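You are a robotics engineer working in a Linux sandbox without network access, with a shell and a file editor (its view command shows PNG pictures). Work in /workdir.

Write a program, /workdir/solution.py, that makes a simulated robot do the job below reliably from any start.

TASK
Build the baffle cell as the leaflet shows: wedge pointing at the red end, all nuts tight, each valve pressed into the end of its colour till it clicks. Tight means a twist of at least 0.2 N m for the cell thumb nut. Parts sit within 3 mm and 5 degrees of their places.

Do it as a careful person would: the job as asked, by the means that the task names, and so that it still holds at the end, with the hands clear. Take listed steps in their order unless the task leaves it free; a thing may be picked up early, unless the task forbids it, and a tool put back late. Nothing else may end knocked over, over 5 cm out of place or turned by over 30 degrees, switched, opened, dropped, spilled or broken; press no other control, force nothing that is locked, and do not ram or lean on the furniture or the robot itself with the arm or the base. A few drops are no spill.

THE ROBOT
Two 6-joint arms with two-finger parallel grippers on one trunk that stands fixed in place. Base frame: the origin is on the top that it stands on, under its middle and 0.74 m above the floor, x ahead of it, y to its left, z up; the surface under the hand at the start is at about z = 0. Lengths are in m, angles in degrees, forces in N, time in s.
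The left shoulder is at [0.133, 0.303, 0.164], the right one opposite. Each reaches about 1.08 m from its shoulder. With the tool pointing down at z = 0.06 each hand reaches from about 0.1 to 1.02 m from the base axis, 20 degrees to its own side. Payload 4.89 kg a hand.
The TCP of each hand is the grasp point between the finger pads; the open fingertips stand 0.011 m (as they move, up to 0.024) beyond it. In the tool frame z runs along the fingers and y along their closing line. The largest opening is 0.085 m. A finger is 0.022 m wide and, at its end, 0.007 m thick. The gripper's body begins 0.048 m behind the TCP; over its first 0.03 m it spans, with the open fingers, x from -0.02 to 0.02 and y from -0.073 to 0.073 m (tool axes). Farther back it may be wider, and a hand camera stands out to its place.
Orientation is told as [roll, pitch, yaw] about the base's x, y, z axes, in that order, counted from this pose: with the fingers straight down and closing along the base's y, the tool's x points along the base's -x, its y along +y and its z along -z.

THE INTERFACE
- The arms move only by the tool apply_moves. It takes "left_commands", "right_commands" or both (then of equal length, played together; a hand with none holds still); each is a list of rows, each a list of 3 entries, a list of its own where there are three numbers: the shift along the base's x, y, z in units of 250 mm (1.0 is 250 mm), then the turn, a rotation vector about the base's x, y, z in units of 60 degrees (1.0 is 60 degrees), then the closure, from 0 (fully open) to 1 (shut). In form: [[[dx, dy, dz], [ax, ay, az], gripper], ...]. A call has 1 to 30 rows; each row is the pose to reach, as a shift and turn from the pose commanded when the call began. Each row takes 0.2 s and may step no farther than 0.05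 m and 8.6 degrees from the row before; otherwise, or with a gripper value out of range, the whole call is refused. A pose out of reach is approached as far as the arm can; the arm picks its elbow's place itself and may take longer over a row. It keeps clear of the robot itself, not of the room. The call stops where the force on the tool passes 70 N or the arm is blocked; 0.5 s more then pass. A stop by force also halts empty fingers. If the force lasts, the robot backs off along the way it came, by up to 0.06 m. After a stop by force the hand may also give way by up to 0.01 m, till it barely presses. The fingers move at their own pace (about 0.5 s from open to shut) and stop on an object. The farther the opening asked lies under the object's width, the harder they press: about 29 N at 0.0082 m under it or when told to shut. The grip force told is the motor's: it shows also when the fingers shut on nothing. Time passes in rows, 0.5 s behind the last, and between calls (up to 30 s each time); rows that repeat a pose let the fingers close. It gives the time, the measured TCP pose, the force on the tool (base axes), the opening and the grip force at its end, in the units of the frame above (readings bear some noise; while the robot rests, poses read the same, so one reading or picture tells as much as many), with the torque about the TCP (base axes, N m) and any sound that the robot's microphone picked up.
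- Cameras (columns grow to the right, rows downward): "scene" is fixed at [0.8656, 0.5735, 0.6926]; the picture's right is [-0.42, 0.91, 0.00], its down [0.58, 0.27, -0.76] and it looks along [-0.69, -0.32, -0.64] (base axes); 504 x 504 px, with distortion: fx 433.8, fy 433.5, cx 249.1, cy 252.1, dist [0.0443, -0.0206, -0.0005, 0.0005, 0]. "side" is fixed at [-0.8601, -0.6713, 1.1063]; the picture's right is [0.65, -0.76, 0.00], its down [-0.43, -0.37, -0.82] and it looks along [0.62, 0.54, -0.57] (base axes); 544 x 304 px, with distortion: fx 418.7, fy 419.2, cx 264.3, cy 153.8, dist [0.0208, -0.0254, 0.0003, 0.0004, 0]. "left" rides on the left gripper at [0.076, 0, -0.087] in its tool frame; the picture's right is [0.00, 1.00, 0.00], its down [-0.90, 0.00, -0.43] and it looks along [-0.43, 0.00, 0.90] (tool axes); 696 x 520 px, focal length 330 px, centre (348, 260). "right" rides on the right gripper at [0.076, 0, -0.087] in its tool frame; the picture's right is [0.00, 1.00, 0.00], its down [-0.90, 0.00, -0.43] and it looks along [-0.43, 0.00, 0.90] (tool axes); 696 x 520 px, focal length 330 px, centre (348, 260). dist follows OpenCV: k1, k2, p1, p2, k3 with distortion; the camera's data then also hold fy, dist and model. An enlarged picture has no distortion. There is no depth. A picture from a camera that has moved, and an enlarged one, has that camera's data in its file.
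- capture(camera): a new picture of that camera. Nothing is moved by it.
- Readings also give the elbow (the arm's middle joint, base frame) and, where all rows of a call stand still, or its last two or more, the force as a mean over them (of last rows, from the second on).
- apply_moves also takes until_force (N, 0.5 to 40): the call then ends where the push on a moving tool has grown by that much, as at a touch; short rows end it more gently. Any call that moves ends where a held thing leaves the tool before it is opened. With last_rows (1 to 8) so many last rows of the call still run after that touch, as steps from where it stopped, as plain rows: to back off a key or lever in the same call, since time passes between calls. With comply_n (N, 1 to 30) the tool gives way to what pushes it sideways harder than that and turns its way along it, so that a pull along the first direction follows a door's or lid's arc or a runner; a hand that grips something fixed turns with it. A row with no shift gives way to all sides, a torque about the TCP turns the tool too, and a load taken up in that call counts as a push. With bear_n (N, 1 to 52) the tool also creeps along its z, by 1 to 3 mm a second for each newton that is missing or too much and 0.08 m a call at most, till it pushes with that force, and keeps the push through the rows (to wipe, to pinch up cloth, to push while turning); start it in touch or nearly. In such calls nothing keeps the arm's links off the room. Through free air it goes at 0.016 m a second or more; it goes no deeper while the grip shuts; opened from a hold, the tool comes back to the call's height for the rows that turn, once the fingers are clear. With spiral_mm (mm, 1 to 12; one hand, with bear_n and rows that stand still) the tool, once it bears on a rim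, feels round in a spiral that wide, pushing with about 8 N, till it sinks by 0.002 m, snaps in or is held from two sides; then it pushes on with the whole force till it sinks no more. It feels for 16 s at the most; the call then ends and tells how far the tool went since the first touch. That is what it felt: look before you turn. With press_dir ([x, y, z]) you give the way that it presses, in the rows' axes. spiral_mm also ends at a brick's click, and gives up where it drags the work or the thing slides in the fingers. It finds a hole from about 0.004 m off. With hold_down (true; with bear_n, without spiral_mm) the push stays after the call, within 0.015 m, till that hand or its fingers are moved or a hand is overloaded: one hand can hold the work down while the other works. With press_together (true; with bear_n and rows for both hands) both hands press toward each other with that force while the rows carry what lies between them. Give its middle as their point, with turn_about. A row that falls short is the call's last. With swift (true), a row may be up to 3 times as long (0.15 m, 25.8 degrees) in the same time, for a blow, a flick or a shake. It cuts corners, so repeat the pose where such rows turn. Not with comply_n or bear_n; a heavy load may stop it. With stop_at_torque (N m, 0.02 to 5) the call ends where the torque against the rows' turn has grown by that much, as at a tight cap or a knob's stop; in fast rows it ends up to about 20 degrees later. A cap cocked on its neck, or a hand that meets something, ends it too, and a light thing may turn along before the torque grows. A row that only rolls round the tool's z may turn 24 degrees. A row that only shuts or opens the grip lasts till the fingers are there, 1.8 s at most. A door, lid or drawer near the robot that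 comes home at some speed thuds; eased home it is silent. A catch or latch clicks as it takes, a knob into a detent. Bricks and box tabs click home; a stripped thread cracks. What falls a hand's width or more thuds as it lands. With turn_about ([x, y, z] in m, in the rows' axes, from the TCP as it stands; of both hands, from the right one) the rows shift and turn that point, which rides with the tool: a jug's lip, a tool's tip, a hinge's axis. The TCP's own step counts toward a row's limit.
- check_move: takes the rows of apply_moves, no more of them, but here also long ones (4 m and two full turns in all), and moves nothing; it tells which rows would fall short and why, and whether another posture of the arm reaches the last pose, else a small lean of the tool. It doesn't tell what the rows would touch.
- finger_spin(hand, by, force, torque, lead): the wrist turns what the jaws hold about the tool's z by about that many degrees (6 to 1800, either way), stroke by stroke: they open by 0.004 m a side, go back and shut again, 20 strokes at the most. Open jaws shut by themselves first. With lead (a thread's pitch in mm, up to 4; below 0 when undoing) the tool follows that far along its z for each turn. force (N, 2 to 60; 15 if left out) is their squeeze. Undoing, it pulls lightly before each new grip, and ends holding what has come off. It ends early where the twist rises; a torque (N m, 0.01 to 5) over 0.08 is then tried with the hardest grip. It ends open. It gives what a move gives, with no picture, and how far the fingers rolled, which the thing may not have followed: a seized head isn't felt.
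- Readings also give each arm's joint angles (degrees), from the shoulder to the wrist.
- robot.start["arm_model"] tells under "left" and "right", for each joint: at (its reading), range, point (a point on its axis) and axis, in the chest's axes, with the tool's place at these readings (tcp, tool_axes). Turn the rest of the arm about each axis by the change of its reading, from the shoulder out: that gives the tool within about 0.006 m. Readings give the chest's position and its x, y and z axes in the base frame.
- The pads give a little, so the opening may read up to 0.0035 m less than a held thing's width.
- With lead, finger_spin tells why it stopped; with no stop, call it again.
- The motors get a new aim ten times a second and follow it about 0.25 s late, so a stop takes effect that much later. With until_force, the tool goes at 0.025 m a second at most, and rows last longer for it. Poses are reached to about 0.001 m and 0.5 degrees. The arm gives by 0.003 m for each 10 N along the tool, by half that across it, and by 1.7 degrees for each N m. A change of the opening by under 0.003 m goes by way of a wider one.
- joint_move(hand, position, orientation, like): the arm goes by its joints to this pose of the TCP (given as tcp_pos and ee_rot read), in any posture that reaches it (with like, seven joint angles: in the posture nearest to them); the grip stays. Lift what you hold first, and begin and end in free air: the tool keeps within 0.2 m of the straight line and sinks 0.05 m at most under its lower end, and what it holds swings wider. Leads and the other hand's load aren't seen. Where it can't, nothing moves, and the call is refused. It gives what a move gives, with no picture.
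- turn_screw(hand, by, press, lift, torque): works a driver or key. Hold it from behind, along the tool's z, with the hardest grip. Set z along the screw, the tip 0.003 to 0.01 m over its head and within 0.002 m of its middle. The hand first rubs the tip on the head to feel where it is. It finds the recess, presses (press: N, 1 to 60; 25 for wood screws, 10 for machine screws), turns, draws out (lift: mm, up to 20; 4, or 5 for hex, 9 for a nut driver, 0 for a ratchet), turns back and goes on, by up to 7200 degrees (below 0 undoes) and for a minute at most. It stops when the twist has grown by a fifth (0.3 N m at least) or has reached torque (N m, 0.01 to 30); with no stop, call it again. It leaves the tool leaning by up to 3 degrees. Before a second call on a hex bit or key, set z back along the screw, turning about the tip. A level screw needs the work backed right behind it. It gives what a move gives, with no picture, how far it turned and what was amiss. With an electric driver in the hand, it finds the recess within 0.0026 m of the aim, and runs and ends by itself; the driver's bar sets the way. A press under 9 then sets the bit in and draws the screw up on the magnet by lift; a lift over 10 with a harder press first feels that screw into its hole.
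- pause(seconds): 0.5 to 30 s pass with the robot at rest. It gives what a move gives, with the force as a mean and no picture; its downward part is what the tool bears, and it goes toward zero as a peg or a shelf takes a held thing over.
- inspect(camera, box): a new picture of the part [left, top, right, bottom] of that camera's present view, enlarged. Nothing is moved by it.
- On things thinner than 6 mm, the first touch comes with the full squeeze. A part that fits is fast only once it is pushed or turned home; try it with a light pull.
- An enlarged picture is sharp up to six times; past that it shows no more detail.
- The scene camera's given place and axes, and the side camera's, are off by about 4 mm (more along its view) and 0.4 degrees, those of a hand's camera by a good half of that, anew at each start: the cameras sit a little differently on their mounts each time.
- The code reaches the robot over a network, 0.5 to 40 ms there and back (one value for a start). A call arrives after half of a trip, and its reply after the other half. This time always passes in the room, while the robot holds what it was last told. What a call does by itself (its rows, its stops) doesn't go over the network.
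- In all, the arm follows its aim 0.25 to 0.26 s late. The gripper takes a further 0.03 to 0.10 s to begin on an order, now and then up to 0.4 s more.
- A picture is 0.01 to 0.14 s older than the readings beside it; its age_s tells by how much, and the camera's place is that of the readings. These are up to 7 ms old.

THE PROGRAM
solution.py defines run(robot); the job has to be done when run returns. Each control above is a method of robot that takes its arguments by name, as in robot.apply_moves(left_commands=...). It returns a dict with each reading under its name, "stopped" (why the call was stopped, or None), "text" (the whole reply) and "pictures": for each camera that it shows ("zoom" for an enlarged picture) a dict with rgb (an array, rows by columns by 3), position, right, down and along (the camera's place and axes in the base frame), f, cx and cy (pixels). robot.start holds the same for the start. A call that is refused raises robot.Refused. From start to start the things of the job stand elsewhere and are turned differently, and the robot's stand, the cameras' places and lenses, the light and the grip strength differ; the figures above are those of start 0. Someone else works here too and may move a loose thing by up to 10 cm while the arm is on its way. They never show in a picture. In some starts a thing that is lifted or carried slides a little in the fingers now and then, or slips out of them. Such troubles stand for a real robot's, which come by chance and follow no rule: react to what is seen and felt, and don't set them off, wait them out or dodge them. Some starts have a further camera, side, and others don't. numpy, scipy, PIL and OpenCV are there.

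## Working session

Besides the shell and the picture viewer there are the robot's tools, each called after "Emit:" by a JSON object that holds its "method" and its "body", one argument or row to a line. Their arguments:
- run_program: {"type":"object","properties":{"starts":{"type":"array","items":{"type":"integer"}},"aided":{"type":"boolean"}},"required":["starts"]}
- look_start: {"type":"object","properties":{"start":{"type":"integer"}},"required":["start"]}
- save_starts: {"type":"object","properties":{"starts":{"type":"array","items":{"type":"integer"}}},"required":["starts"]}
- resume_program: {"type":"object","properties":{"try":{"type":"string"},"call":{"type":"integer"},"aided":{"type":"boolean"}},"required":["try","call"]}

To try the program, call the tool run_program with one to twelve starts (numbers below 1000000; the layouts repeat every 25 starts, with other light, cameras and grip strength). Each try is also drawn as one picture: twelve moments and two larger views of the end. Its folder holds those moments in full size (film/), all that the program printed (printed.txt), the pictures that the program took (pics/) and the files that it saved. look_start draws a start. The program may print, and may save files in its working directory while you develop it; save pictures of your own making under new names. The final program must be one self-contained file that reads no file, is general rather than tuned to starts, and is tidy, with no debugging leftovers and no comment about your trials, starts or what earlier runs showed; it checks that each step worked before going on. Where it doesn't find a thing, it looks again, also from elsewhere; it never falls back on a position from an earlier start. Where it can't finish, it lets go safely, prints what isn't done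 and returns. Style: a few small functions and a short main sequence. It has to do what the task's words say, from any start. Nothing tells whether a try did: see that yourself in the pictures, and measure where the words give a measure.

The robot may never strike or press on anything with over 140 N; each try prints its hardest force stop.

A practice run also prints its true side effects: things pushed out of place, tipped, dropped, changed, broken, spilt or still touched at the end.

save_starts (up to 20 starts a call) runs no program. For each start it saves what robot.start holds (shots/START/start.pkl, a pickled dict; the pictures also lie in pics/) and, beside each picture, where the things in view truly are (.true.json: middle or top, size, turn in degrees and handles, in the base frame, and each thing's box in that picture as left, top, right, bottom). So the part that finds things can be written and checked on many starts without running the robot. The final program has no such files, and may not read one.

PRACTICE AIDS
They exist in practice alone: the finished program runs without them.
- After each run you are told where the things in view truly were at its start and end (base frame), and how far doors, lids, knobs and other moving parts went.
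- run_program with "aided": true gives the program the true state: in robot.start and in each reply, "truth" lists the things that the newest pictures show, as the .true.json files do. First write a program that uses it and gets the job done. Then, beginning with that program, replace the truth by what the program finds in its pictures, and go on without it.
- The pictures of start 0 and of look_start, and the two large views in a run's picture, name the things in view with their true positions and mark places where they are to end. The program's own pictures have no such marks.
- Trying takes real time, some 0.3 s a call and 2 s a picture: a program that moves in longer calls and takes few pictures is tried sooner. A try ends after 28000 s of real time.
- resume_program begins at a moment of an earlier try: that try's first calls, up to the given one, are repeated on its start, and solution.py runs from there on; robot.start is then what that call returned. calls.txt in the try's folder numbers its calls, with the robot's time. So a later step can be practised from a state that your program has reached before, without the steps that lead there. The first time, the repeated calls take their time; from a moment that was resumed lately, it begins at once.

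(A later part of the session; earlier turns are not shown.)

Emit:
{"method": "run_program", "body": {
  "starts": [125,126,127,128,130,131,132,133,143,145,147,148]
}}

```text
start 125: the program ran to its end; ended at 879 s after 443 calls; force stops 0; side effects: none; picture: runs/020_start125/film.png
truly, at the start (base frame, m): baffle cell base middle [0.309, 0.298, 0.026], turned -91.0 degrees; yellow wedge baffle middle [0.088, 0.097, 0.005], turned 162.0 degrees; green diamond baffle middle [0.128, 0.189, 0.005], turned 12.0 degrees; orange bar baffle middle [0.03, 0.122, 0.005], turned 52.0 degrees; black spacer strip middle [0.194, 0.406, 0.005], turned -97.0 degrees; black spacer strip middle [0.203, 0.574, 0.005], turned 11.0 degrees; clear cell window middle [0.411, 0.589, 0.015], turned -82.0 degrees; cell thumb nut middle [0.189, 0.165, 0.008], turned -82.0 degrees; cell thumb nut middle [0.369, 0.124, 0.008], turned -74.0 degrees; cell thumb nut middle [0.182, -0.085, 0.008], turned 137.0 degrees; cell thumb nut middle [0.25, 0.014, 0.008], turned -106.0 degrees; red cell valve middle [0.419, 0.259, 0.029], turned -87.0 degrees; blue cell valve middle [0.424, 0.404, 0.037], turned -92.0 degrees; leaflet middle [0.601, 0.201, 0.133], turned -95.0 degrees; fitting stand middle [0.418, 0.374, 0.01], turned -92.0 degrees; baffle logbook middle [0.595, 0.68, 0.007], turned -86.0 degrees
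truly, at the end (base frame, m): baffle cell base middle [0.309, 0.298, 0.026], turned -91.0 degrees; yellow wedge baffle middle [0.31, 0.353, 0.018], turned -92.0 degrees; green diamond baffle middle [0.191, 0.245, 0.012], turned 54.0 degrees; orange bar baffle middle [0.03, 0.122, 0.005], turned 52.0 degrees; black spacer strip middle [0.194, 0.406, 0.005], turned -97.0 degrees; black spacer strip middle [0.203, 0.574, 0.005], turned 11.0 degrees; clear cell window middle [0.411, 0.589, 0.015], turned -82.0 degrees; cell thumb nut middle [0.189, 0.165, 0.008], turned -82.0 degrees; cell thumb nut middle [0.369, 0.124, 0.008], turned -74.0 degrees; cell thumb nut middle [0.182, -0.085, 0.008], turned 137.0 degrees; cell thumb nut middle [0.25, 0.014, 0.008], turned -106.0 degrees; red cell valve middle [0.419, 0.259, 0.029], turned -87.0 degrees; blue cell valve middle [0.424, 0.404, 0.037], turned -92.0 degrees
[274] Setback: the right arm stopped in row 21 (right hand): the held thing left the tool; the commanded pose is now the measured one.
[391] Setback: the diamond baffle is not where it was.
[512] Setback: the diamond baffle is not where it was.
[630] Setback: the diamond baffle is not where it was.
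[749] Setback: the diamond baffle is not where it was.
[868] Setback: the diamond baffle is not where it was.
[868] Stopped: the diamond baffle could not be fitted. Not done: diamond baffle, bar baffle, spacer strip, spacer strip, window, thumb nut, thumb nut, thumb nut, thumb nut, red valve, blue valve.

start 126: the program ran to its end; ended at 2427 s after 1105 calls; force stops 0; side effects: none; picture: runs/020_start126/film.png
truly, at the start (base frame, m): baffle cell base middle [0.237, 0.294, 0.026], turned 89.0 degrees; yellow wedge baffle middle [0.372, -0.057, 0.005], turned -162.0 degrees; green diamond baffle middle [0.215, 0.107, 0.005], turned 164.0 degrees; orange bar baffle middle [0.257, 0.018, 0.005], turned -61.0 degrees; black spacer strip middle [0.118, 0.616, 0.005], turned -91.0 degrees; black spacer strip middle [0.251, 0.569, 0.005], turned -70.0 degrees; clear cell window middle [0.371, 0.612, 0.015], turned -90.0 degrees; cell thumb nut middle [0.434, 0.305, 0.008], turned 176.0 degrees; cell thumb nut middle [0.477, 0.123, 0.008], turned -41.0 degrees; cell thumb nut middle [0.168, 0.047, 0.008], turned 24.0 degrees; cell thumb nut middle [0.275, 0.094, 0.008], turned -107.0 degrees; red cell valve middle [0.364, 0.299, 0.029], turned -86.0 degrees; blue cell valve middle [0.443, 0.324, 0.013], turned 46.0 degrees; leaflet middle [0.616, 0.31, 0.133], turned -89.0 degrees
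truly, at the end (base frame, m): baffle cell base middle [0.234, 0.293, 0.026], turned 88.0 degrees; yellow wedge baffle middle [0.233, 0.238, 0.018], turned 89.0 degrees; green diamond baffle middle [0.235, 0.292, 0.018], turned 88.0 degrees; orange bar baffle middle [0.236, 0.345, 0.018], turned -92.0 degrees; black spacer strip middle [0.267, 0.292, 0.018], turned 88.0 degrees; black spacer strip middle [0.202, 0.293, 0.018], turned 88.0 degrees; clear cell window middle [0.234, 0.293, 0.038], turned -92.0 degrees; cell thumb nut middle [0.204, 0.372, 0.042], turned -173.0 degrees; cell thumb nut middle [0.27, 0.37, 0.042], turned -50.0 degrees; cell thumb nut middle [0.199, 0.216, 0.042], turned 2.0 degrees; cell thumb nut middle [0.265, 0.214, 0.042], turned -114.0 degrees; red cell valve middle [0.226, 0.173, 0.052], turned 88.0 degrees; blue cell valve middle [0.233, 0.413, 0.052], turned 88.0 degrees
[1635] detour blue valve
[1771] Setback: the blue valve is not where it was.
[1916] Setback: the blue valve is not where it was.
[2066] Setback: the blue valve is not where it was.
[2210] Setback: the blue valve is not where it was.
[2292] Setback: the blue valve is not where it was.
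[2412] Setback: the blue valve is not where it was.
[2412] Stopped: the blue valve could not be fitted. Not done: blue valve.

start 127: the program ran to its end; ended at 876 s after 476 calls; force stops 0; side effects: none; picture: runs/020_start127/film.png
truly, at the start (base frame, m): baffle cell base middle [0.194, 0.164, 0.026], turned -174.0 degrees; yellow wedge baffle middle [0.373, -0.065, 0.005], turned 30.0 degrees; green diamond baffle middle [0.133, 0.017, 0.005], turned -159.0 degrees; orange bar baffle middle [0.305, -0.146, 0.005], turned -45.0 degrees; black spacer strip middle [0.235, 0.491, 0.005], turned 83.0 degrees; black spacer strip middle [0.313, 0.502, 0.005], turned 88.0 degrees; clear cell window middle [0.408, 0.483, 0.015], turned -81.0 degrees; cell thumb nut middle [0.251, 0.048, 0.008], turned -74.0 degrees; cell thumb nut middle [0.356, 0.063, 0.008], turned 61.0 degrees; cell thumb nut middle [0.288, -0.062, 0.008], turned 12.0 degrees; cell thumb nut middle [0.43, -0.08, 0.008], turned 37.0 degrees; red cell valve middle [0.433, 0.115, 0.029], turned 53.0 degrees; blue cell valve middle [0.424, 0.292, 0.037], turned -95.0 degrees; baffle logbook middle [0.595, 0.58, 0.007], turned -86.0 degrees; leaflet middle [0.591, 0.148, 0.133], turned -92.0 degrees; fitting stand middle [0.417, 0.263, 0.01], turned -95.0 degrees
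truly, at the end (base frame, m): baffle cell base middle [0.194, 0.164, 0.026], turned -174.0 degrees; yellow wedge baffle middle [0.248, 0.17, 0.018], turned -173.0 degrees; green diamond baffle middle [0.194, 0.164, 0.018], turned -174.0 degrees; orange bar baffle middle [0.132, 0.159, 0.021], turned -3.0 degrees; black spacer strip middle [0.235, 0.491, 0.005], turned 83.0 degrees; black spacer strip middle [0.313, 0.502, 0.005], turned 88.0 degrees; clear cell window middle [0.408, 0.483, 0.015], turned -81.0 degrees; cell thumb nut middle [0.251, 0.048, 0.008], turned -74.0 degrees; cell thumb nut middle [0.356, 0.063, 0.008], turned 61.0 degrees; cell thumb nut middle [0.288, -0.062, 0.008], turned 12.0 degrees; cell thumb nut middle [0.43, -0.08, 0.008], turned 37.0 degrees; red cell valve middle [0.433, 0.115, 0.029], turned 53.0 degrees; blue cell valve middle [0.424, 0.292, 0.037], turned -95.0 degrees
[312] Setback: the right arm stopped in row 21 (right hand): the held thing left the tool; the commanded pose is now the measured one.
[421] Setback: the bar baffle is not where it was.
[533] Setback: the bar baffle is not where it was.
[646] Setback: the bar baffle is not where it was.
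[756] Setback: the bar baffle is not where it was.
[867] Setback: the bar baffle is not where it was.
[867] Stopped: the bar baffle could not be fitted. Not done: bar baffle, spacer strip, spacer strip, window, thumb nut, thumb nut, thumb nut, thumb nut, red valve, blue valve.

start 128: the program ran to its end; ended at 2175 s after 1009 calls; force stops 0; side effects: none; picture: runs/020_start128/film.png
truly, at the start (base frame, m): baffle cell base middle [0.291, 0.094, 0.026], turned 103.0 degrees; yellow wedge baffle middle [0.101, -0.093, 0.005], turned 96.0 degrees; green diamond baffle middle [0.125, -0.01, 0.005], turned 114.0 degrees; orange bar baffle middle [0.156, -0.105, 0.005], turned -37.0 degrees; black spacer strip middle [0.094, 0.233, 0.005], turned -71.0 degrees; black spacer strip middle [0.218, 0.376, 0.005], turned -58.0 degrees; clear cell window middle [0.4, 0.401, 0.015], turned -81.0 degrees; cell thumb nut middle [0.399, -0.119, 0.008], turned 1.0 degrees; cell thumb nut middle [0.408, 0.0, 0.008], turned 74.0 degrees; cell thumb nut middle [0.261, -0.162, 0.008], turned 43.0 degrees; cell thumb nut middle [0.286, -0.289, 0.008], turned -160.0 degrees; red cell valve middle [0.416, 0.234, 0.029], turned 5.0 degrees; blue cell valve middle [0.426, 0.131, 0.037], turned -93.0 degrees; leaflet middle [0.614, 0.165, 0.133], turned -88.0 degrees; baffle logbook middle [0.595, 0.48, 0.007], turned -86.0 degrees; fitting stand middle [0.42, 0.102, 0.01], turned -93.0 degrees
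truly, at the end (base frame, m): baffle cell base middle [0.286, 0.096, 0.026], turned 103.0 degrees; yellow wedge baffle middle [0.298, 0.043, 0.018], turned 103.0 degrees; green diamond baffle middle [0.286, 0.096, 0.018], turned 103.0 degrees; orange bar baffle middle [0.275, 0.146, 0.018], turned -77.0 degrees; black spacer strip middle [0.255, 0.089, 0.018], turned 103.0 degrees; black spacer strip middle [0.317, 0.103, 0.018], turned 103.0 degrees; clear cell window middle [0.285, 0.095, 0.038], turned -77.0 degrees; cell thumb nut middle [0.236, 0.165, 0.042], turned -4.0 degrees; cell thumb nut middle [0.336, 0.028, 0.042], turned 58.0 degrees; cell thumb nut middle [0.271, 0.013, 0.042], turned 31.0 degrees; cell thumb nut middle [0.301, 0.18, 0.042], turned -134.0 degrees; red cell valve middle [0.308, -0.022, 0.052], turned 103.0 degrees; blue cell valve middle [0.254, 0.212, 0.052], turned 102.0 degrees
[164] Setback: the wedge baffle is not where it was.
[261] detour wedge baffle
[627] Setback: the spacer strip is not in the hand.
[842] Setback: the right arm has no free way to [0.29 0.09 0.11].
[2162] The baffle cell is built.

start 130: the program ran to its end; ended at 2541 s after 1192 calls; force stops 0; side effects: none; picture: runs/020_start130/film.png
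truly, at the start (base frame, m): baffle cell base middle [0.289, 0.315, 0.026], turned -86.0 degrees; yellow wedge baffle middle [0.232, -0.087, 0.005], turned 30.0 degrees; green diamond baffle middle [0.247, 0.047, 0.005], turned 61.0 degrees; orange bar baffle middle [0.127, 0.099, 0.005], turned 154.0 degrees; black spacer strip middle [0.14, 0.562, 0.005], turned 98.0 degrees; black spacer strip middle [0.267, 0.664, 0.005], turned -42.0 degrees; clear cell window middle [0.42, 0.594, 0.015], turned -86.0 degrees; cell thumb nut middle [0.215, 0.124, 0.008], turned -107.0 degrees; cell thumb nut middle [0.301, 0.034, 0.008], turned -107.0 degrees; cell thumb nut middle [0.304, -0.072, 0.008], turned -175.0 degrees; cell thumb nut middle [0.362, 0.044, 0.008], turned -135.0 degrees; red cell valve middle [0.417, 0.248, 0.029], turned 46.0 degrees; blue cell valve middle [0.388, 0.354, 0.029], turned -131.0 degrees; leaflet middle [0.602, 0.293, 0.133], turned -87.0 degrees; baffle logbook middle [0.595, 0.68, 0.007], turned -86.0 degrees; fitting stand middle [0.418, 0.35, 0.01], turned -90.0 degrees
truly, at the end (base frame, m): baffle cell base middle [0.288, 0.313, 0.026], turned -86.0 degrees; yellow wedge baffle middle [0.284, 0.367, 0.018], turned -86.0 degrees; green diamond baffle middle [0.289, 0.313, 0.018], turned 94.0 degrees; orange bar baffle middle [0.292, 0.261, 0.018], turned 94.0 degrees; black spacer strip middle [0.321, 0.316, 0.018], turned 94.0 degrees; black spacer strip middle [0.256, 0.312, 0.018], turned -86.0 degrees; clear cell window middle [0.289, 0.314, 0.038], turned -86.0 degrees; cell thumb nut middle [0.25, 0.389, 0.042], turned -119.0 degrees; cell thumb nut middle [0.316, 0.394, 0.042], turned -104.0 degrees; cell thumb nut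 middle [0.261, 0.233, 0.042], turned -160.0 degrees; cell thumb nut middle [0.326, 0.238, 0.042], turned -148.0 degrees; red cell valve middle [0.285, 0.433, 0.052], turned -87.0 degrees; blue cell valve middle [0.301, 0.194, 0.052], turned -86.0 degrees
[364] Setback: the spacer strip is not where it was.
[495] Setback: the spacer strip sits badly in the hand.
[636] Setback: the fingers met something beside the spacer strip.
[926] Setback: the spacer strip does not go into its place.
[1184] Setback: the spacer strip is not in the hand.
[2533] The baffle cell is built.

start 131: the program ran to its end; ended at 2572 s after 1203 calls; force stops 0; side effects: none; picture: runs/020_start131/film.png
truly, at the start (base frame, m): baffle cell base middle [0.301, 0.103, 0.026], turned -91.0 degrees; yellow wedge baffle middle [0.317, -0.26, 0.005], turned -108.0 degrees; green diamond baffle middle [0.204, -0.013, 0.005], turned -169.0 degrees; orange bar baffle middle [0.275, -0.161, 0.005], turned -43.0 degrees; black spacer strip middle [0.099, 0.227, 0.005], turned 110.0 degrees; black spacer strip middle [0.282, 0.365, 0.005], turned -103.0 degrees; clear cell window middle [0.415, 0.37, 0.015], turned -88.0 degrees; cell thumb nut middle [0.225, -0.076, 0.008], turned -172.0 degrees; cell thumb nut middle [0.39, -0.103, 0.008], turned 40.0 degrees; cell thumb nut middle [0.293, -0.096, 0.008], turned 26.0 degrees; cell thumb nut middle [0.47, -0.102, 0.008], turned -86.0 degrees; red cell valve middle [0.462, -0.012, 0.029], turned 26.0 degrees; blue cell valve middle [0.376, 0.179, 0.011], turned 165.0 degrees; leaflet middle [0.605, 0.079, 0.133], turned -89.0 degrees; fitting stand middle [0.413, 0.16, 0.01], turned -90.0 degrees; baffle logbook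 middle [0.595, 0.48, 0.007], turned -86.0 degrees
truly, at the end (base frame, m): baffle cell base middle [0.298, 0.102, 0.026], turned -91.0 degrees; yellow wedge baffle middle [0.298, 0.157, 0.018], turned -92.0 degrees; green diamond baffle middle [0.298, 0.103, 0.018], turned -90.0 degrees; orange bar baffle middle [0.297, 0.051, 0.018], turned -91.0 degrees; black spacer strip middle [0.331, 0.101, 0.018], turned 89.0 degrees; black spacer strip middle [0.264, 0.102, 0.018], turned -91.0 degrees; clear cell window middle [0.298, 0.103, 0.038], turned -91.0 degrees; cell thumb nut middle [0.266, 0.181, 0.042], turned -174.0 degrees; cell thumb nut middle [0.332, 0.18, 0.042], turned 46.0 degrees; cell thumb nut middle [0.329, 0.024, 0.042], turned 19.0 degrees; cell thumb nut middle [0.263, 0.025, 0.042], turned -87.0 degrees; red cell valve middle [0.304, 0.222, 0.052], turned -92.0 degrees; blue cell valve middle [0.376, 0.181, 0.009], turned 175.0 degrees
[640] Setback: the spacer strip does not go into its place.
[1940] detour blue valve
[1940] Setback: no hand can get at the blue valve.
[2052] detour blue valve
[2052] Setback: no hand can get at the blue valve.
[2172] detour blue valve
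[2172] Setback: no hand can get at the blue valve.
[2286] detour blue valve
[2286] Setback: no hand can get at the blue valve.
[2403] detour blue valve
[2403] Setback: no hand can get at the blue valve.
[2536] detour blue valve
[2536] Setback: no hand can get at the blue valve.
[2536] Stopped: the blue valve could not be fitted. Not done: blue valve.

start 132: the program ran to its end; ended at 1773 s after 813 calls; force stops 0; side effects: none; picture: runs/020_start132/film.png
truly, at the start (base frame, m): baffle cell base middle [0.305, 0.118, 0.026], turned -89.0 degrees; yellow wedge baffle middle [0.114, -0.059, 0.005], turned 11.0 degrees; green diamond baffle middle [0.29, -0.06, 0.005], turned -16.0 degrees; orange bar baffle middle [0.169, -0.102, 0.005], turned 146.0 degrees; black spacer strip middle [0.136, 0.19, 0.005], turned -64.0 degrees; black spacer strip middle [0.278, 0.38, 0.005], turned -104.0 degrees; clear cell window middle [0.413, 0.4, 0.015], turned -86.0 degrees; cell thumb nut middle [0.297, -0.116, 0.008], turned -68.0 degrees; cell thumb nut middle [0.457, 0.027, 0.008], turned 91.0 degrees; cell thumb nut middle [0.375, -0.098, 0.008], turned -79.0 degrees; cell thumb nut middle [0.3, -0.233, 0.008], turned -112.0 degrees; red cell valve middle [0.389, 0.082, 0.01], turned -31.0 degrees; blue cell valve middle [0.413, 0.241, 0.029], turned -135.0 degrees; leaflet middle [0.615, 0.091, 0.133], turned -91.0 degrees; baffle logbook middle [0.595, 0.48, 0.007], turned -86.0 degrees; fitting stand middle [0.419, 0.144, 0.01], turned -64.0 degrees
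truly, at the end (base frame, m): baffle cell base middle [0.297, 0.119, 0.026], turned -89.0 degrees; yellow wedge baffle middle [0.296, 0.173, 0.018], turned -89.0 degrees; green diamond baffle middle [0.297, 0.119, 0.018], turned -89.0 degrees; orange bar baffle middle [0.298, 0.067, 0.018], turned 92.0 degrees; black spacer strip middle [0.33, 0.12, 0.018], turned -89.0 degrees; black spacer strip middle [0.264, 0.118, 0.018], turned -88.0 degrees; clear cell window middle [0.297, 0.119, 0.038], turned -89.0 degrees; cell thumb nut middle [0.328, 0.198, 0.042], turned -52.0 degrees; cell thumb nut middle [0.262, 0.197, 0.042], turned 96.0 degrees; cell thumb nut middle [0.331, 0.042, 0.042], turned -92.0 degrees; cell thumb nut middle [0.265, 0.041, 0.042], turned -118.0 degrees; red cell valve middle [0.299, 0.239, 0.052], turned -87.0 degrees; blue cell valve middle [0.304, -0.001, 0.052], turned -89.0 degrees
[1030] Setback: the thumb nut is not where it was.
[1758] The baffle cell is built.

start 133: the program ran to its end; ended at 1137 s after 610 calls; force stops 0; side effects: none; picture: runs/020_start133/film.png
truly, at the start (base frame, m): baffle cell base middle [0.316, 0.292, 0.026], turned -92.0 degrees; yellow wedge baffle middle [0.088, -0.01, 0.005], turned 124.0 degrees; green diamond baffle middle [0.193, 0.113, 0.005], turned -85.0 degrees; orange bar baffle middle [0.129, 0.168, 0.005], turned -129.0 degrees; black spacer strip middle [0.175, 0.415, 0.005], turned 95.0 degrees; black spacer strip middle [0.187, 0.623, 0.005], turned 30.0 degrees; clear cell window middle [0.398, 0.559, 0.015], turned -79.0 degrees; cell thumb nut middle [0.311, 0.046, 0.008], turned -126.0 degrees; cell thumb nut middle [0.404, 0.062, 0.008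], turned -78.0 degrees; cell thumb nut middle [0.331, -0.065, 0.008], turned -101.0 degrees; cell thumb nut middle [0.438, 0.002, 0.008], turned -36.0 degrees; red cell valve middle [0.411, 0.267, 0.029], turned 162.0 degrees; blue cell valve middle [0.485, 0.394, 0.029], turned -2.0 degrees; leaflet middle [0.61, 0.315, 0.133], turned -90.0 degrees; fitting stand middle [0.425, 0.37, 0.01], turned -90.0 degrees; baffle logbook middle [0.595, 0.68, 0.007], turned -86.0 degrees
truly, at the end (base frame, m): baffle cell base middle [0.315, 0.292, 0.026], turned -91.0 degrees; yellow wedge baffle middle [0.316, 0.346, 0.018], turned -91.0 degrees; green diamond baffle middle [0.315, 0.292, 0.018], turned -91.0 degrees; orange bar baffle middle [0.314, 0.24, 0.018], turned -91.0 degrees; black spacer strip middle [0.175, 0.415, 0.005], turned 95.0 degrees; black spacer strip middle [0.187, 0.623, 0.005], turned 30.0 degrees; clear cell window middle [0.398, 0.559, 0.015], turned -79.0 degrees; cell thumb nut middle [0.311, 0.046, 0.008], turned -126.0 degrees; cell thumb nut middle [0.404, 0.062, 0.008], turned -78.0 degrees; cell thumb nut middle [0.331, -0.065, 0.008], turned -101.0 degrees; cell thumb nut middle [0.438, 0.002, 0.008], turned -36.0 degrees; red cell valve middle [0.411, 0.267, 0.029], turned 162.0 degrees; blue cell valve middle [0.485, 0.394, 0.029], turned -2.0 degrees
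[169] detour wedge baffle
[296] Setback: the diamond baffle is not where it was.
[527] detour spacer strip
[527] Setback: no hand can get at the spacer strip.
[645] detour spacer strip
[645] Setback: no hand can get at the spacer strip.
[766] detour spacer strip
[766] Setback: no hand can get at the spacer strip.
[883] detour spacer strip
[883] Setback: no hand can get at the spacer strip.
[997] detour spacer strip
[997] Setback: no hand can get at the spacer strip.
[1120] detour spacer strip
[1120] Setback: no hand can get at the spacer strip.
[1120] Stopped: the spacer strip could not be fitted. Not done: spacer strip, spacer strip, window, thumb nut, thumb nut, thumb nut, thumb nut, red valve, blue valve.

start 143: the program ran to its end; ended at 643 s after 404 calls; force stops 0; side effects: sc spacer is still touched; picture: runs/020_start143/film.png
truly, at the start (base frame, m): baffle cell base middle [0.305, 0.1, 0.026], turned -90.0 degrees; yellow wedge baffle middle [0.307, -0.284, 0.005], turned -94.0 degrees; green diamond baffle middle [0.176, -0.083, 0.005], turned 102.0 degrees; orange bar baffle middle [0.159, -0.183, 0.005], turned -58.0 degrees; black spacer strip middle [0.276, 0.359, 0.005], turned 64.0 degrees; black spacer strip middle [0.055, 0.252, 0.005], turned -80.0 degrees; clear cell window middle [0.418, 0.341, 0.015], turned -88.0 degrees; cell thumb nut middle [0.316, -0.097, 0.008], turned -175.0 degrees; cell thumb nut middle [0.411, -0.113, 0.008], turned -30.0 degrees; cell thumb nut middle [0.228, -0.134, 0.008], turned 25.0 degrees; cell thumb nut middle [0.486, -0.172, 0.008], turned 123.0 degrees; red cell valve middle [0.411, 0.01, 0.029], turned 128.0 degrees; blue cell valve middle [0.478, 0.161, 0.029], turned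 107.0 degrees; baffle logbook middle [0.595, 0.48, 0.007], turned -86.0 degrees; leaflet middle [0.614, 0.113, 0.133], turned -92.0 degrees; fitting stand middle [0.425, 0.17, 0.01], turned -90.0 degrees
truly, at the end (base frame, m): baffle cell base middle [0.312, 0.101, 0.026], turned -93.0 degrees; yellow wedge baffle middle [0.314, 0.156, 0.018], turned -93.0 degrees; green diamond baffle middle [0.311, 0.101, 0.018], turned 87.0 degrees; orange bar baffle middle [0.309, 0.049, 0.018], turned -93.0 degrees; black spacer strip middle [0.344, 0.099, 0.018], turned 87.0 degrees; black spacer strip middle [0.288, 0.103, 0.146], turned 1.0 degrees; clear cell window middle [0.418, 0.341, 0.015], turned -88.0 degrees; cell thumb nut middle [0.316, -0.097, 0.008], turned -175.0 degrees; cell thumb nut middle [0.411, -0.113, 0.008], turned -30.0 degrees; cell thumb nut middle [0.228, -0.134, 0.008], turned 25.0 degrees; cell thumb nut middle [0.486, -0.172, 0.008], turned 123.0 degrees; red cell valve middle [0.411, 0.01, 0.029], turned 128.0 degrees; blue cell valve middle [0.478, 0.161, 0.029], turned 107.0 degrees; fitting stand middle [0.425, 0.17, 0.01], turned -90.0 degrees; leaflet middle [0.614, 0.113, 0.133], turned -92.0 degrees
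[234] Setback: the diamond baffle is not where it was.
[643] Setback: the spacer strip does not go into its place.
[643] Setback: there is no place to put the spacer strip down.
[643] Setback: there is no place to put the spacer strip down.
[643] Setback: there is no place to put the spacer strip down.
[643] Setback: there is no place to put the spacer strip down.
[643] Setback: there is no place to put the spacer strip down.
[643] Stopped: the spacer strip could not be fitted. Not done: spacer strip, window, thumb nut, thumb nut, thumb nut, thumb nut, red valve, blue valve.

start 145: the program ran to its end; ended at 2221 s after 1010 calls; force stops 0; side effects: none; picture: runs/020_start145/film.png
truly, at the start (base frame, m): baffle cell base middle [0.267, 0.345, 0.026], turned 94.0 degrees; yellow wedge baffle middle [0.114, 0.142, 0.005], turned 169.0 degrees; green diamond baffle middle [0.104, 0.237, 0.005], turned -84.0 degrees; orange bar baffle middle [0.25, 0.085, 0.005], turned -106.0 degrees; black spacer strip middle [0.241, 0.623, 0.005], turned 79.0 degrees; black spacer strip middle [0.125, 0.578, 0.005], turned 82.0 degrees; clear cell window middle [0.419, 0.608, 0.015], turned -93.0 degrees; cell thumb nut middle [0.248, 0.144, 0.008], turned -93.0 degrees; cell thumb nut middle [0.316, 0.154, 0.008], turned -39.0 degrees; cell thumb nut middle [0.332, 0.09, 0.008], turned -46.0 degrees; cell thumb nut middle [0.313, 0.015, 0.008], turned 38.0 degrees; red cell valve middle [0.411, 0.219, 0.029], turned 126.0 degrees; blue cell valve middle [0.36, 0.419, 0.029], turned -85.0 degrees; leaflet middle [0.615, 0.368, 0.133], turned -90.0 degrees; baffle logbook middle [0.595, 0.68, 0.007], turned -86.0 degrees; fitting stand middle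 [0.425, 0.37, 0.01], turned -90.0 degrees
truly, at the end (base frame, m): baffle cell base middle [0.263, 0.343, 0.026], turned 94.0 degrees; yellow wedge baffle middle [0.266, 0.289, 0.018], turned 94.0 degrees; green diamond baffle middle [0.262, 0.343, 0.018], turned -86.0 degrees; orange bar baffle middle [0.26, 0.395, 0.018], turned -86.0 degrees; black spacer strip middle [0.23, 0.34, 0.018], turned -87.0 degrees; black spacer strip middle [0.296, 0.344, 0.018], turned -86.0 degrees; clear cell window middle [0.263, 0.343, 0.038], turned -87.0 degrees; cell thumb nut middle [0.225, 0.418, 0.042], turned -112.0 degrees; cell thumb nut middle [0.301, 0.267, 0.042], turned -47.0 degrees; cell thumb nut middle [0.235, 0.263, 0.042], turned -45.0 degrees; cell thumb nut middle [0.291, 0.422, 0.042], turned 36.0 degrees; red cell valve middle [0.266, 0.222, 0.052], turned 94.0 degrees; blue cell valve middle [0.25, 0.462, 0.052], turned 94.0 degrees
[348] Setback: the spacer strip is not where it was.
[564] Setback: the spacer strip sits badly in the hand.
[2084] The baffle cell is built.

start 147: the program ran to its end; ended at 1858 s after 834 calls; force stops 0; side effects: none; picture: runs/020_start147/film.png
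truly, at the start (base frame, m): baffle cell base middle [0.354, -0.007, 0.026], turned -179.0 degrees; yellow wedge baffle middle [0.108, -0.252, 0.005], turned 142.0 degrees; green diamond baffle middle [0.09, -0.009, 0.005], turned 126.0 degrees; orange bar baffle middle [0.204, -0.154, 0.005], turned 47.0 degrees; black spacer strip middle [0.191, 0.162, 0.005], turned -84.0 degrees; black spacer strip middle [0.21, 0.374, 0.005], turned -67.0 degrees; clear cell window middle [0.423, 0.394, 0.015], turned -88.0 degrees; cell thumb nut middle [0.145, -0.098, 0.008], turned 82.0 degrees; cell thumb nut middle [0.397, -0.147, 0.008], turned -180.0 degrees; cell thumb nut middle [0.235, -0.21, 0.008], turned -167.0 degrees; cell thumb nut middle [0.325, -0.208, 0.008], turned -90.0 degrees; red cell valve middle [0.361, 0.248, 0.029], turned 36.0 degrees; blue cell valve middle [0.362, 0.117, 0.029], turned -98.0 degrees; leaflet middle [0.612, 0.076, 0.133], turned -91.0 degrees; fitting stand middle [0.383, 0.143, 0.01], turned -64.0 degrees; baffle logbook middle [0.595, 0.48, 0.007], turned -86.0 degrees
truly, at the end (base frame, m): baffle cell base middle [0.352, -0.002, 0.026], turned -179.0 degrees; yellow wedge baffle middle [0.407, -0.001, 0.018], turned -179.0 degrees; green diamond baffle middle [0.353, -0.001, 0.018], turned -179.0 degrees; orange bar baffle middle [0.301, -0.003, 0.018], turned 1.0 degrees; black spacer strip middle [0.354, -0.035, 0.018], turned -179.0 degrees; black spacer strip middle [0.352, 0.031, 0.018], turned -179.0 degrees; clear cell window middle [0.353, -0.002, 0.038], turned -179.0 degrees; cell thumb nut middle [0.275, -0.036, 0.042], turned 79.0 degrees; cell thumb nut middle [0.43, 0.033, 0.042], turned 170.0 degrees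; cell thumb nut middle [0.274, 0.03, 0.042], turned -175.0 degrees; cell thumb nut middle [0.431, -0.033, 0.042], turned -93.0 degrees; red cell valve middle [0.472, -0.004, 0.052], turned -179.0 degrees; blue cell valve middle [0.232, -0.009, 0.052], turned -179.0 degrees
[1738] The baffle cell is built.

start 148: the program ran to its end; ended at 1145 s after 604 calls; force stops 0; side effects: none; picture: runs/020_start148/film.png
truly, at the start (base frame, m): baffle cell base middle [0.29, 0.102, 0.026], turned -70.0 degrees; yellow wedge baffle middle [0.248, -0.283, 0.005], turned 99.0 degrees; green diamond baffle middle [0.085, -0.061, 0.005], turned 11.0 degrees; orange bar baffle middle [0.15, -0.026, 0.005], turned -173.0 degrees; black spacer strip middle [0.173, 0.411, 0.005], turned 77.0 degrees; black spacer strip middle [0.265, 0.422, 0.005], turned -92.0 degrees; clear cell window middle [0.407, 0.382, 0.015], turned -93.0 degrees; cell thumb nut middle [0.244, -0.101, 0.008], turned -84.0 degrees; cell thumb nut middle [0.256, -0.194, 0.008], turned 117.0 degrees; cell thumb nut middle [0.324, -0.118, 0.008], turned -135.0 degrees; cell thumb nut middle [0.385, -0.245, 0.008], turned 108.0 degrees; red cell valve middle [0.445, -0.024, 0.029], turned 77.0 degrees; blue cell valve middle [0.474, 0.181, 0.029], turned 34.0 degrees; leaflet middle [0.618, 0.135, 0.133], turned -89.0 degrees; baffle logbook middle [0.595, 0.48, 0.007], turned -86.0 degrees; fitting stand middle [0.425, 0.17, 0.01], turned -90.0 degrees
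truly, at the end (base frame, m): baffle cell base middle [0.29, 0.102, 0.026], turned -70.0 degrees; yellow wedge baffle middle [0.271, 0.153, 0.018], turned -70.0 degrees; green diamond baffle middle [0.29, 0.101, 0.018], turned -70.0 degrees; orange bar baffle middle [0.308, 0.053, 0.018], turned -69.0 degrees; black spacer strip middle [0.173, 0.411, 0.005], turned 77.0 degrees; black spacer strip middle [0.321, 0.114, 0.018], turned -70.0 degrees; clear cell window middle [0.407, 0.382, 0.015], turned -93.0 degrees; cell thumb nut middle [0.244, -0.101, 0.008], turned -84.0 degrees; cell thumb nut middle [0.256, -0.194, 0.008], turned 117.0 degrees; cell thumb nut middle [0.324, -0.118, 0.008], turned -135.0 degrees; cell thumb nut middle [0.385, -0.245, 0.008], turned 108.0 degrees; red cell valve middle [0.445, -0.024, 0.029], turned 77.0 degrees; blue cell valve middle [0.474, 0.181, 0.029], turned 34.0 degrees; fitting stand middle [0.425, 0.17, 0.01], turned -90.0 degrees; baffle logbook middle [0.595, 0.48, 0.007], turned -86.0 degrees
[390] Setback: the right arm stopped in row 7 (right hand): the held thing left the tool; the commanded pose is now the measured one.
[570] detour spacer strip
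[570] Setback: no hand can get at the spacer strip.
[685] detour spacer strip
[685] Setback: no hand can get at the spacer strip.
[800] detour spacer strip
[800] Setback: no hand can get at the spacer strip.
[914] detour spacer strip
[914] Setback: no hand can get at the spacer strip.
[1026] detour spacer strip
[1026] Setback: no hand can get at the spacer strip.
[1142] detour spacer strip
[1142] Setback: no hand can get at the spacer strip.
[1142] Stopped: the spacer strip could not be fitted. Not done: spacer strip, window, thumb nut, thumb nut, thumb nut, thumb nut, red valve, blue valve.
```

```bash
cd /workdir; for d in runs/020_*; do echo "$d $(grep 'calibrate cell' $d/log.txt | sed 's/.*cell base//; s/moved.*//' | tr '\n' ' ')"; done; echo; grep -A12 "===== again" runs/020_*/log.txt | grep "spin\|sits" | cut -c1-170; echo; grep -h "heard" runs/020_*/log.txt | sed 's/.*heard/heard/' | sort | uniq -c
```

```text
runs/020_start125  left 0.92 [308.3 298.4  -0. ] [ -0.   -0.  -91.4]   right 0.93 [308.8 299.   -0. ] [  0.    0.  -91.5]  
runs/020_start126  left 0.84 [237.2 293.3  -0. ] [ 0.  -0.  89.1]   right 0.93 [236.8 292.9  -0. ] [ 0. -0. 89.]  
runs/020_start127  left 0.88 [194.5 163.8  -0. ] [  -0.    -0.  -174.1]   right 0.87 [194.1 163.1   0. ] [   0.    0. -174.]  
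runs/020_start128  left 0.91 [290.9  93.5  -0. ] [ -0.    0.  102.8]   right 0.88 [290.6  93.9  -0. ] [ -0.    0.  102.8]  
runs/020_start130  left 0.89 [289.3 313.7   0. ] [ -0.   -0.  -85.9]   right 0.9 [288.8 313.3   0. ] [ -0.    0.  -85.9]  
runs/020_start131  left 0.92 [300.7 103.8   0. ] [  0.    0.  -90.8]   right 0.91 [300.7 104.4   0. ] [  0.    0.  -90.8]  
runs/020_start132  left 0.94 [303.6 118.   -0. ] [ -0.   -0.  -89.4]   right 0.88 [303.4 118.7  -0. ] [ -0.   -0.  -89.3]  
runs/020_start133  left 0.94 [316.5 292.1   0. ] [ -0.   -0.  -91.5]   right 0.91 [316.7 291.6   0. ] [  0.    0.  -91.5]  
runs/020_start143  left 0.96 [305.5 100.2   0. ] [ -0.  -0. -90.]   right 0.92 [306.1  99.9   0. ] [ -0.  -0. -90.]  
runs/020_start145  left 0.92 [266.5 345.7   0. ] [ 0.  -0.  94.4]   right 0.97 [266.9 346.4   0. ] [ 0.  -0.  94.3]  
runs/020_start147  left 0.93 [354.7  -6.4   0. ] [   0.    -0.  -178.6]   right 0.9 [355.2  -6.6   0. ] [   0.    -0.  -178.6]  
runs/020_start148  left 0.95 [289.4 101.6  -0. ] [ -0.   -0.  -69.6]   right 0.89 [289.4 101.9  -0. ] [ -0.   -0.  -69.5]  

runs/020_start145/log.txt-[2134.3 #959] spin 1.0 2 the twist at the wrist rose to the torque asked for [0.3009, 0.267, 0.0625]
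runs/020_start145/log.txt-[2151.5 #975] sits thumb nut True [ 0.1  0.2 -0.3] [-0.   0.  -0.3]
runs/020_start145/log.txt-[2191.8 #991] spin 1.0 2 the twist at the wrist rose to the torque asked for [0.2251, 0.4182, 0.0632]
runs/020_start145/log.txt-[2209.6 #1007] sits thumb nut True [-0.3  0.1 -0. ] [-0.   0.   1.1]
runs/020_start147/log.txt-[1784.5 #784] spin 22.0 2 the twist at the wrist rose to the torque asked for [0.4296, 0.0326, 0.0637]
runs/020_start147/log.txt-[1802.1 #800] sits thumb nut True [-0.2 -0.1 -0.7] [-0.  -0.   1.4]
runs/020_start147/log.txt-[1834.4 #816] spin 1.0 2 the twist at the wrist rose to the torque asked for [0.2754, -0.0371, 0.0625]
runs/020_start147/log.txt-[1852.3 #832] sits thumb nut True [-0.1  0.2  0.1] [-0.  -0.  -0.3]

     13 heard: snap
```

```bash
cd /workdir; cat > dev/around.sh <<'E'
#!/bin/bash
# around.sh RUN FROM TO : log lines between two times
awk -v a=$2 -v b=$3 '{t=$0; sub(/^\[ */,"",t); t=t+0; if(t>=a&&t<=b) print}' /workdir/runs/$1/log.txt | sed "s/np.float64//; s/array//g; s/the force on the tool changed by as.* off/touch off/; s/  */ /g; s/\[ /[/g; s/-0\.\([] ]\)/0\1/g; s/0\.\([] ]\)/0\1/g" | cut -c1-${4:-190}
E
chmod +x dev/around.sh; dev/around.sh 020_start125 225 395; echo; dev/around.sh 020_start127 290 425; echo; dev/around.sh 020_start148 365 500
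```

```text
[226.0 #125] o011 examine cell base left 0.8 [308.2 298.6 0 ] [0 0 -91.4] moved [-0.2 -0.4 0 ] [0 0 0]
[233.3 #131] o012 examine wedge baffle left 0.99 [309.5 350.8 12.6] [0 0 -91.9] moved [0 0.2 -0.4] [0 0 -0.5]
[233.3 #131] sits wedge baffle True [-0.2 0 -0.4] [0 0 -0.5]
[233.3 #131] ===== fit_part diamond baffle
[241.7 #137] o013 examine diamond baffle left 0.83 [127.9 189.3 0 ] [0 0 12.2] moved [-3.1 0.3 0 ] [0 0 -2.8]
[247.9 #141] choose diamond baffle ('right', (10.8), ([0 , 0 , 26.1]), ([61.3, -169.3, 0 ])) 1.6
[255.4 #143] o014 confirm diamond baffle right 0.93 [128.3 189.8 0 ] [0 0 11.9] moved [0.5 0.6 0 ] [0 0 -0.3]
[263.5 #147] play {'until_force': 6} None off [0 -1.5 0 ] F [-0.3, -0.1, -0.5] w 0.0358
[263.5 #148] o015 confirm diamond baffle right 0.91 [128.1 190 0 ] [0 0 11.8] moved [-0.2 0.2 0 ] [0 0 -0.1]
[266.9 #150] play {'until_force': 10} None off [0 0.7 -0.2] F [0.4, 0.7, -0.6] w 0.023
[273.8 #153] play {} 21 (right hand): the held thing left the tool; the comm off [-29.4 -18.2 -1. ] F [0.2, 0.2, -0.4] w 0.0001
[273.8 #153] Setback: the right arm stopped in row 21 (right hand): the held thing left the tool; the commanded pose is now the measured one.
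[323.9 #177] o016 things 13.1 [('cell base', 308, 300, 0), ('leaflet', 506, 198, 0), ('spacer strip', 203, 576, 0), ('spacer strip', 194, 408, 0), ('diamond baffle', 188, 249, 0), ('bar baff
[346.0 #185] o017 examine cell base left 0.87 [308.4 298.6 0 ] [0 0 -91.4] moved [0.4 -1.4 0 ] [0 0 0.6]
[353.8 #191] o018 examine red valve left 0.72 [414.6 259.6 0 ] [0 0 -86.5] moved [-1.4 -1.4 -4. ] [0 0 -86.5]
[363.0 #197] o019 examine blue valve left 0.85 [418.7 405. 7.6] [0 0 -92.9] moved [-0.3 0 3.6] [0 0 -92.9]
[374.8 #203] o020 examine diamond baffle left 0.26 [186.9 252.8 12.6] [0 0 94.4] moved [-1.1 3.8 12.6] [0 0 19.4]
[390.9 #211] o021 examine diamond baffle right 0.17 [192.6 245.6 0 ] [0 0 58.1] moved [4.6 -3.4 0 ] [0 0 -16.9]
[390.9 #211] Setback: the diamond baffle is not where it was.

[294.0 #185] o021 confirm bar baffle right 0.99 [305.3 -147.5 0 ] [0 0 135.2] moved [-0.1 -0.3 0 ] [0 0 -0.1]
[302.0 #189] play {'until_force': 6} None off [-0.7 0.4 0.8] F [-0.1, -0.4, -0.2] w 0.0302
[302.0 #190] o022 confirm bar baffle right 0.99 [305.1 -147.3 0 ] [0 0 135.3] moved [-0.1 0.2 0 ] [0 0 0]
[305.3 #192] play {'until_force': 10} None off [1.4 0.4 -0.5] F [0.3, 0.6, 0.2] w 0.0179
[312.2 #195] play {} 21 (right hand): the held thing left the tool; the comm off [-0.1 -0.7 -0.1] F [0.7, -0.5, -0.1] w 0.0
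[312.2 #195] Setback: the right arm stopped in row 21 (right hand): the held thing left the tool; the commanded pose is now the measured one.
[362.1 #219] o023 things 12.1 [('cell base', 197, 162, 0), ('leaflet', 497, 150, 0), ('spacer strip', 314, 501, 0), ('spacer strip', 236, 489, 0), ('bar baffle', 131, 159, 13), ('thumb nut',
[384.0 #228] o024 examine cell base left 0.64 [194.5 163.8 0 ] [0 0 -174.1] moved [-2.5 1.8 0 ] [0 0 -2.1]
[394.1 #234] o025 examine red valve left 0.63 [437.8 112.3 0 ] [0 0 53.7] moved [0.8 1.3 -4. ] [0 0 53.7]
[405.0 #240] o026 examine blue valve left 0.78 [420.2 292.1 8. ] [0 0 -93.5] moved [-1.8 1.1 4. ] [0 0 -93.5]
[416.0 #246] o027 examine bar baffle left 0.54 [132.4 158.5 16. ] [0 0 -2.1] moved [1.4 -0.5 3. ] [0 0 -2.1]
[416.0 #246] sits bar baffle False [-10.4 1.1 3. ] [0 0 -8.]
[417.7 #248] choose bar baffle ('left', (11.2), ([0 , 0 , 26.3]), ([127.3, 127.3, 0 ])) 0.3
[421.4 #250] o028 confirm bar baffle left 0.3 [132.4 158.3 16. ] [0 0 -5.4] moved [0 -0.2 0 ] [0 0 -3.3]
[421.4 #250] Setback: the bar baffle is not where it was.

[369.1 #229] choose spacer strip ('right', (7.7), ([-27. , 0 , 26.2]), ([0., 180., 0])) 0.3
[376.7 #232] o028 confirm spacer strip right 0.99 [263.4 422.8 0 ] [0 0 87.8] moved [-0.7 0.9 0 ] [0 0 0]
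[384.8 #236] play {'until_force': 6} None off [-0.2 0.1 0 ] F [0.0, -0.5, 0.2] w 0.0339
[384.8 #237] o029 confirm spacer strip right 0.97 [263.5 422.9 0 ] [0 0 87.8] moved [0.1 0.1 0 ] [0 0 0]
[388.1 #239] play {'until_force': 10} None off [0.8 0 -0.1] F [0.5, 0.0, -0.5] w 0.022
[390.3 #240] play {} 7 (right hand): the held thing left the tool; the comma off [1.1 -0.4 0 ] F [-0.5, 0.6, -0.5] w 0.0001
[390.3 #240] Setback: the right arm stopped in row 7 (right hand): the held thing left the tool; the commanded pose is now the measured one.
[441.5 #264] o030 things 15.4 [('cell base', 290, 102, 0), ('leaflet', 524, 132, 0), ('spacer strip', 266, 423, 0), ('spacer strip', 176, 414, 0), ('thumb nut', 245, -102, 0), ('thumb nut', 
[465.0 #272] o031 examine cell base left 0.92 [289.4 101.4 0 ] [0 0 -69.6] moved [-0.6 -0.6 0 ] [0 0 -1.6]
[474.2 #278] o032 examine red valve left 0.67 [448.8 -24.6 0 ] [0 0 76.6] moved [-0.2 -0.6 -4. ] [0 0 76.6]
[485.5 #284] o033 examine blue valve left 0.63 [476.3 177.4 0 ] [0 0 33.9] moved [0.3 0.4 -4. ] [0 0 33.9]
[498.7 #290] o034 examine spacer strip left 0.98 [264.2 421. 0 ] [0 0 87.9] moved [-1.8 -2. 0 ] [0 0 0.9]
```

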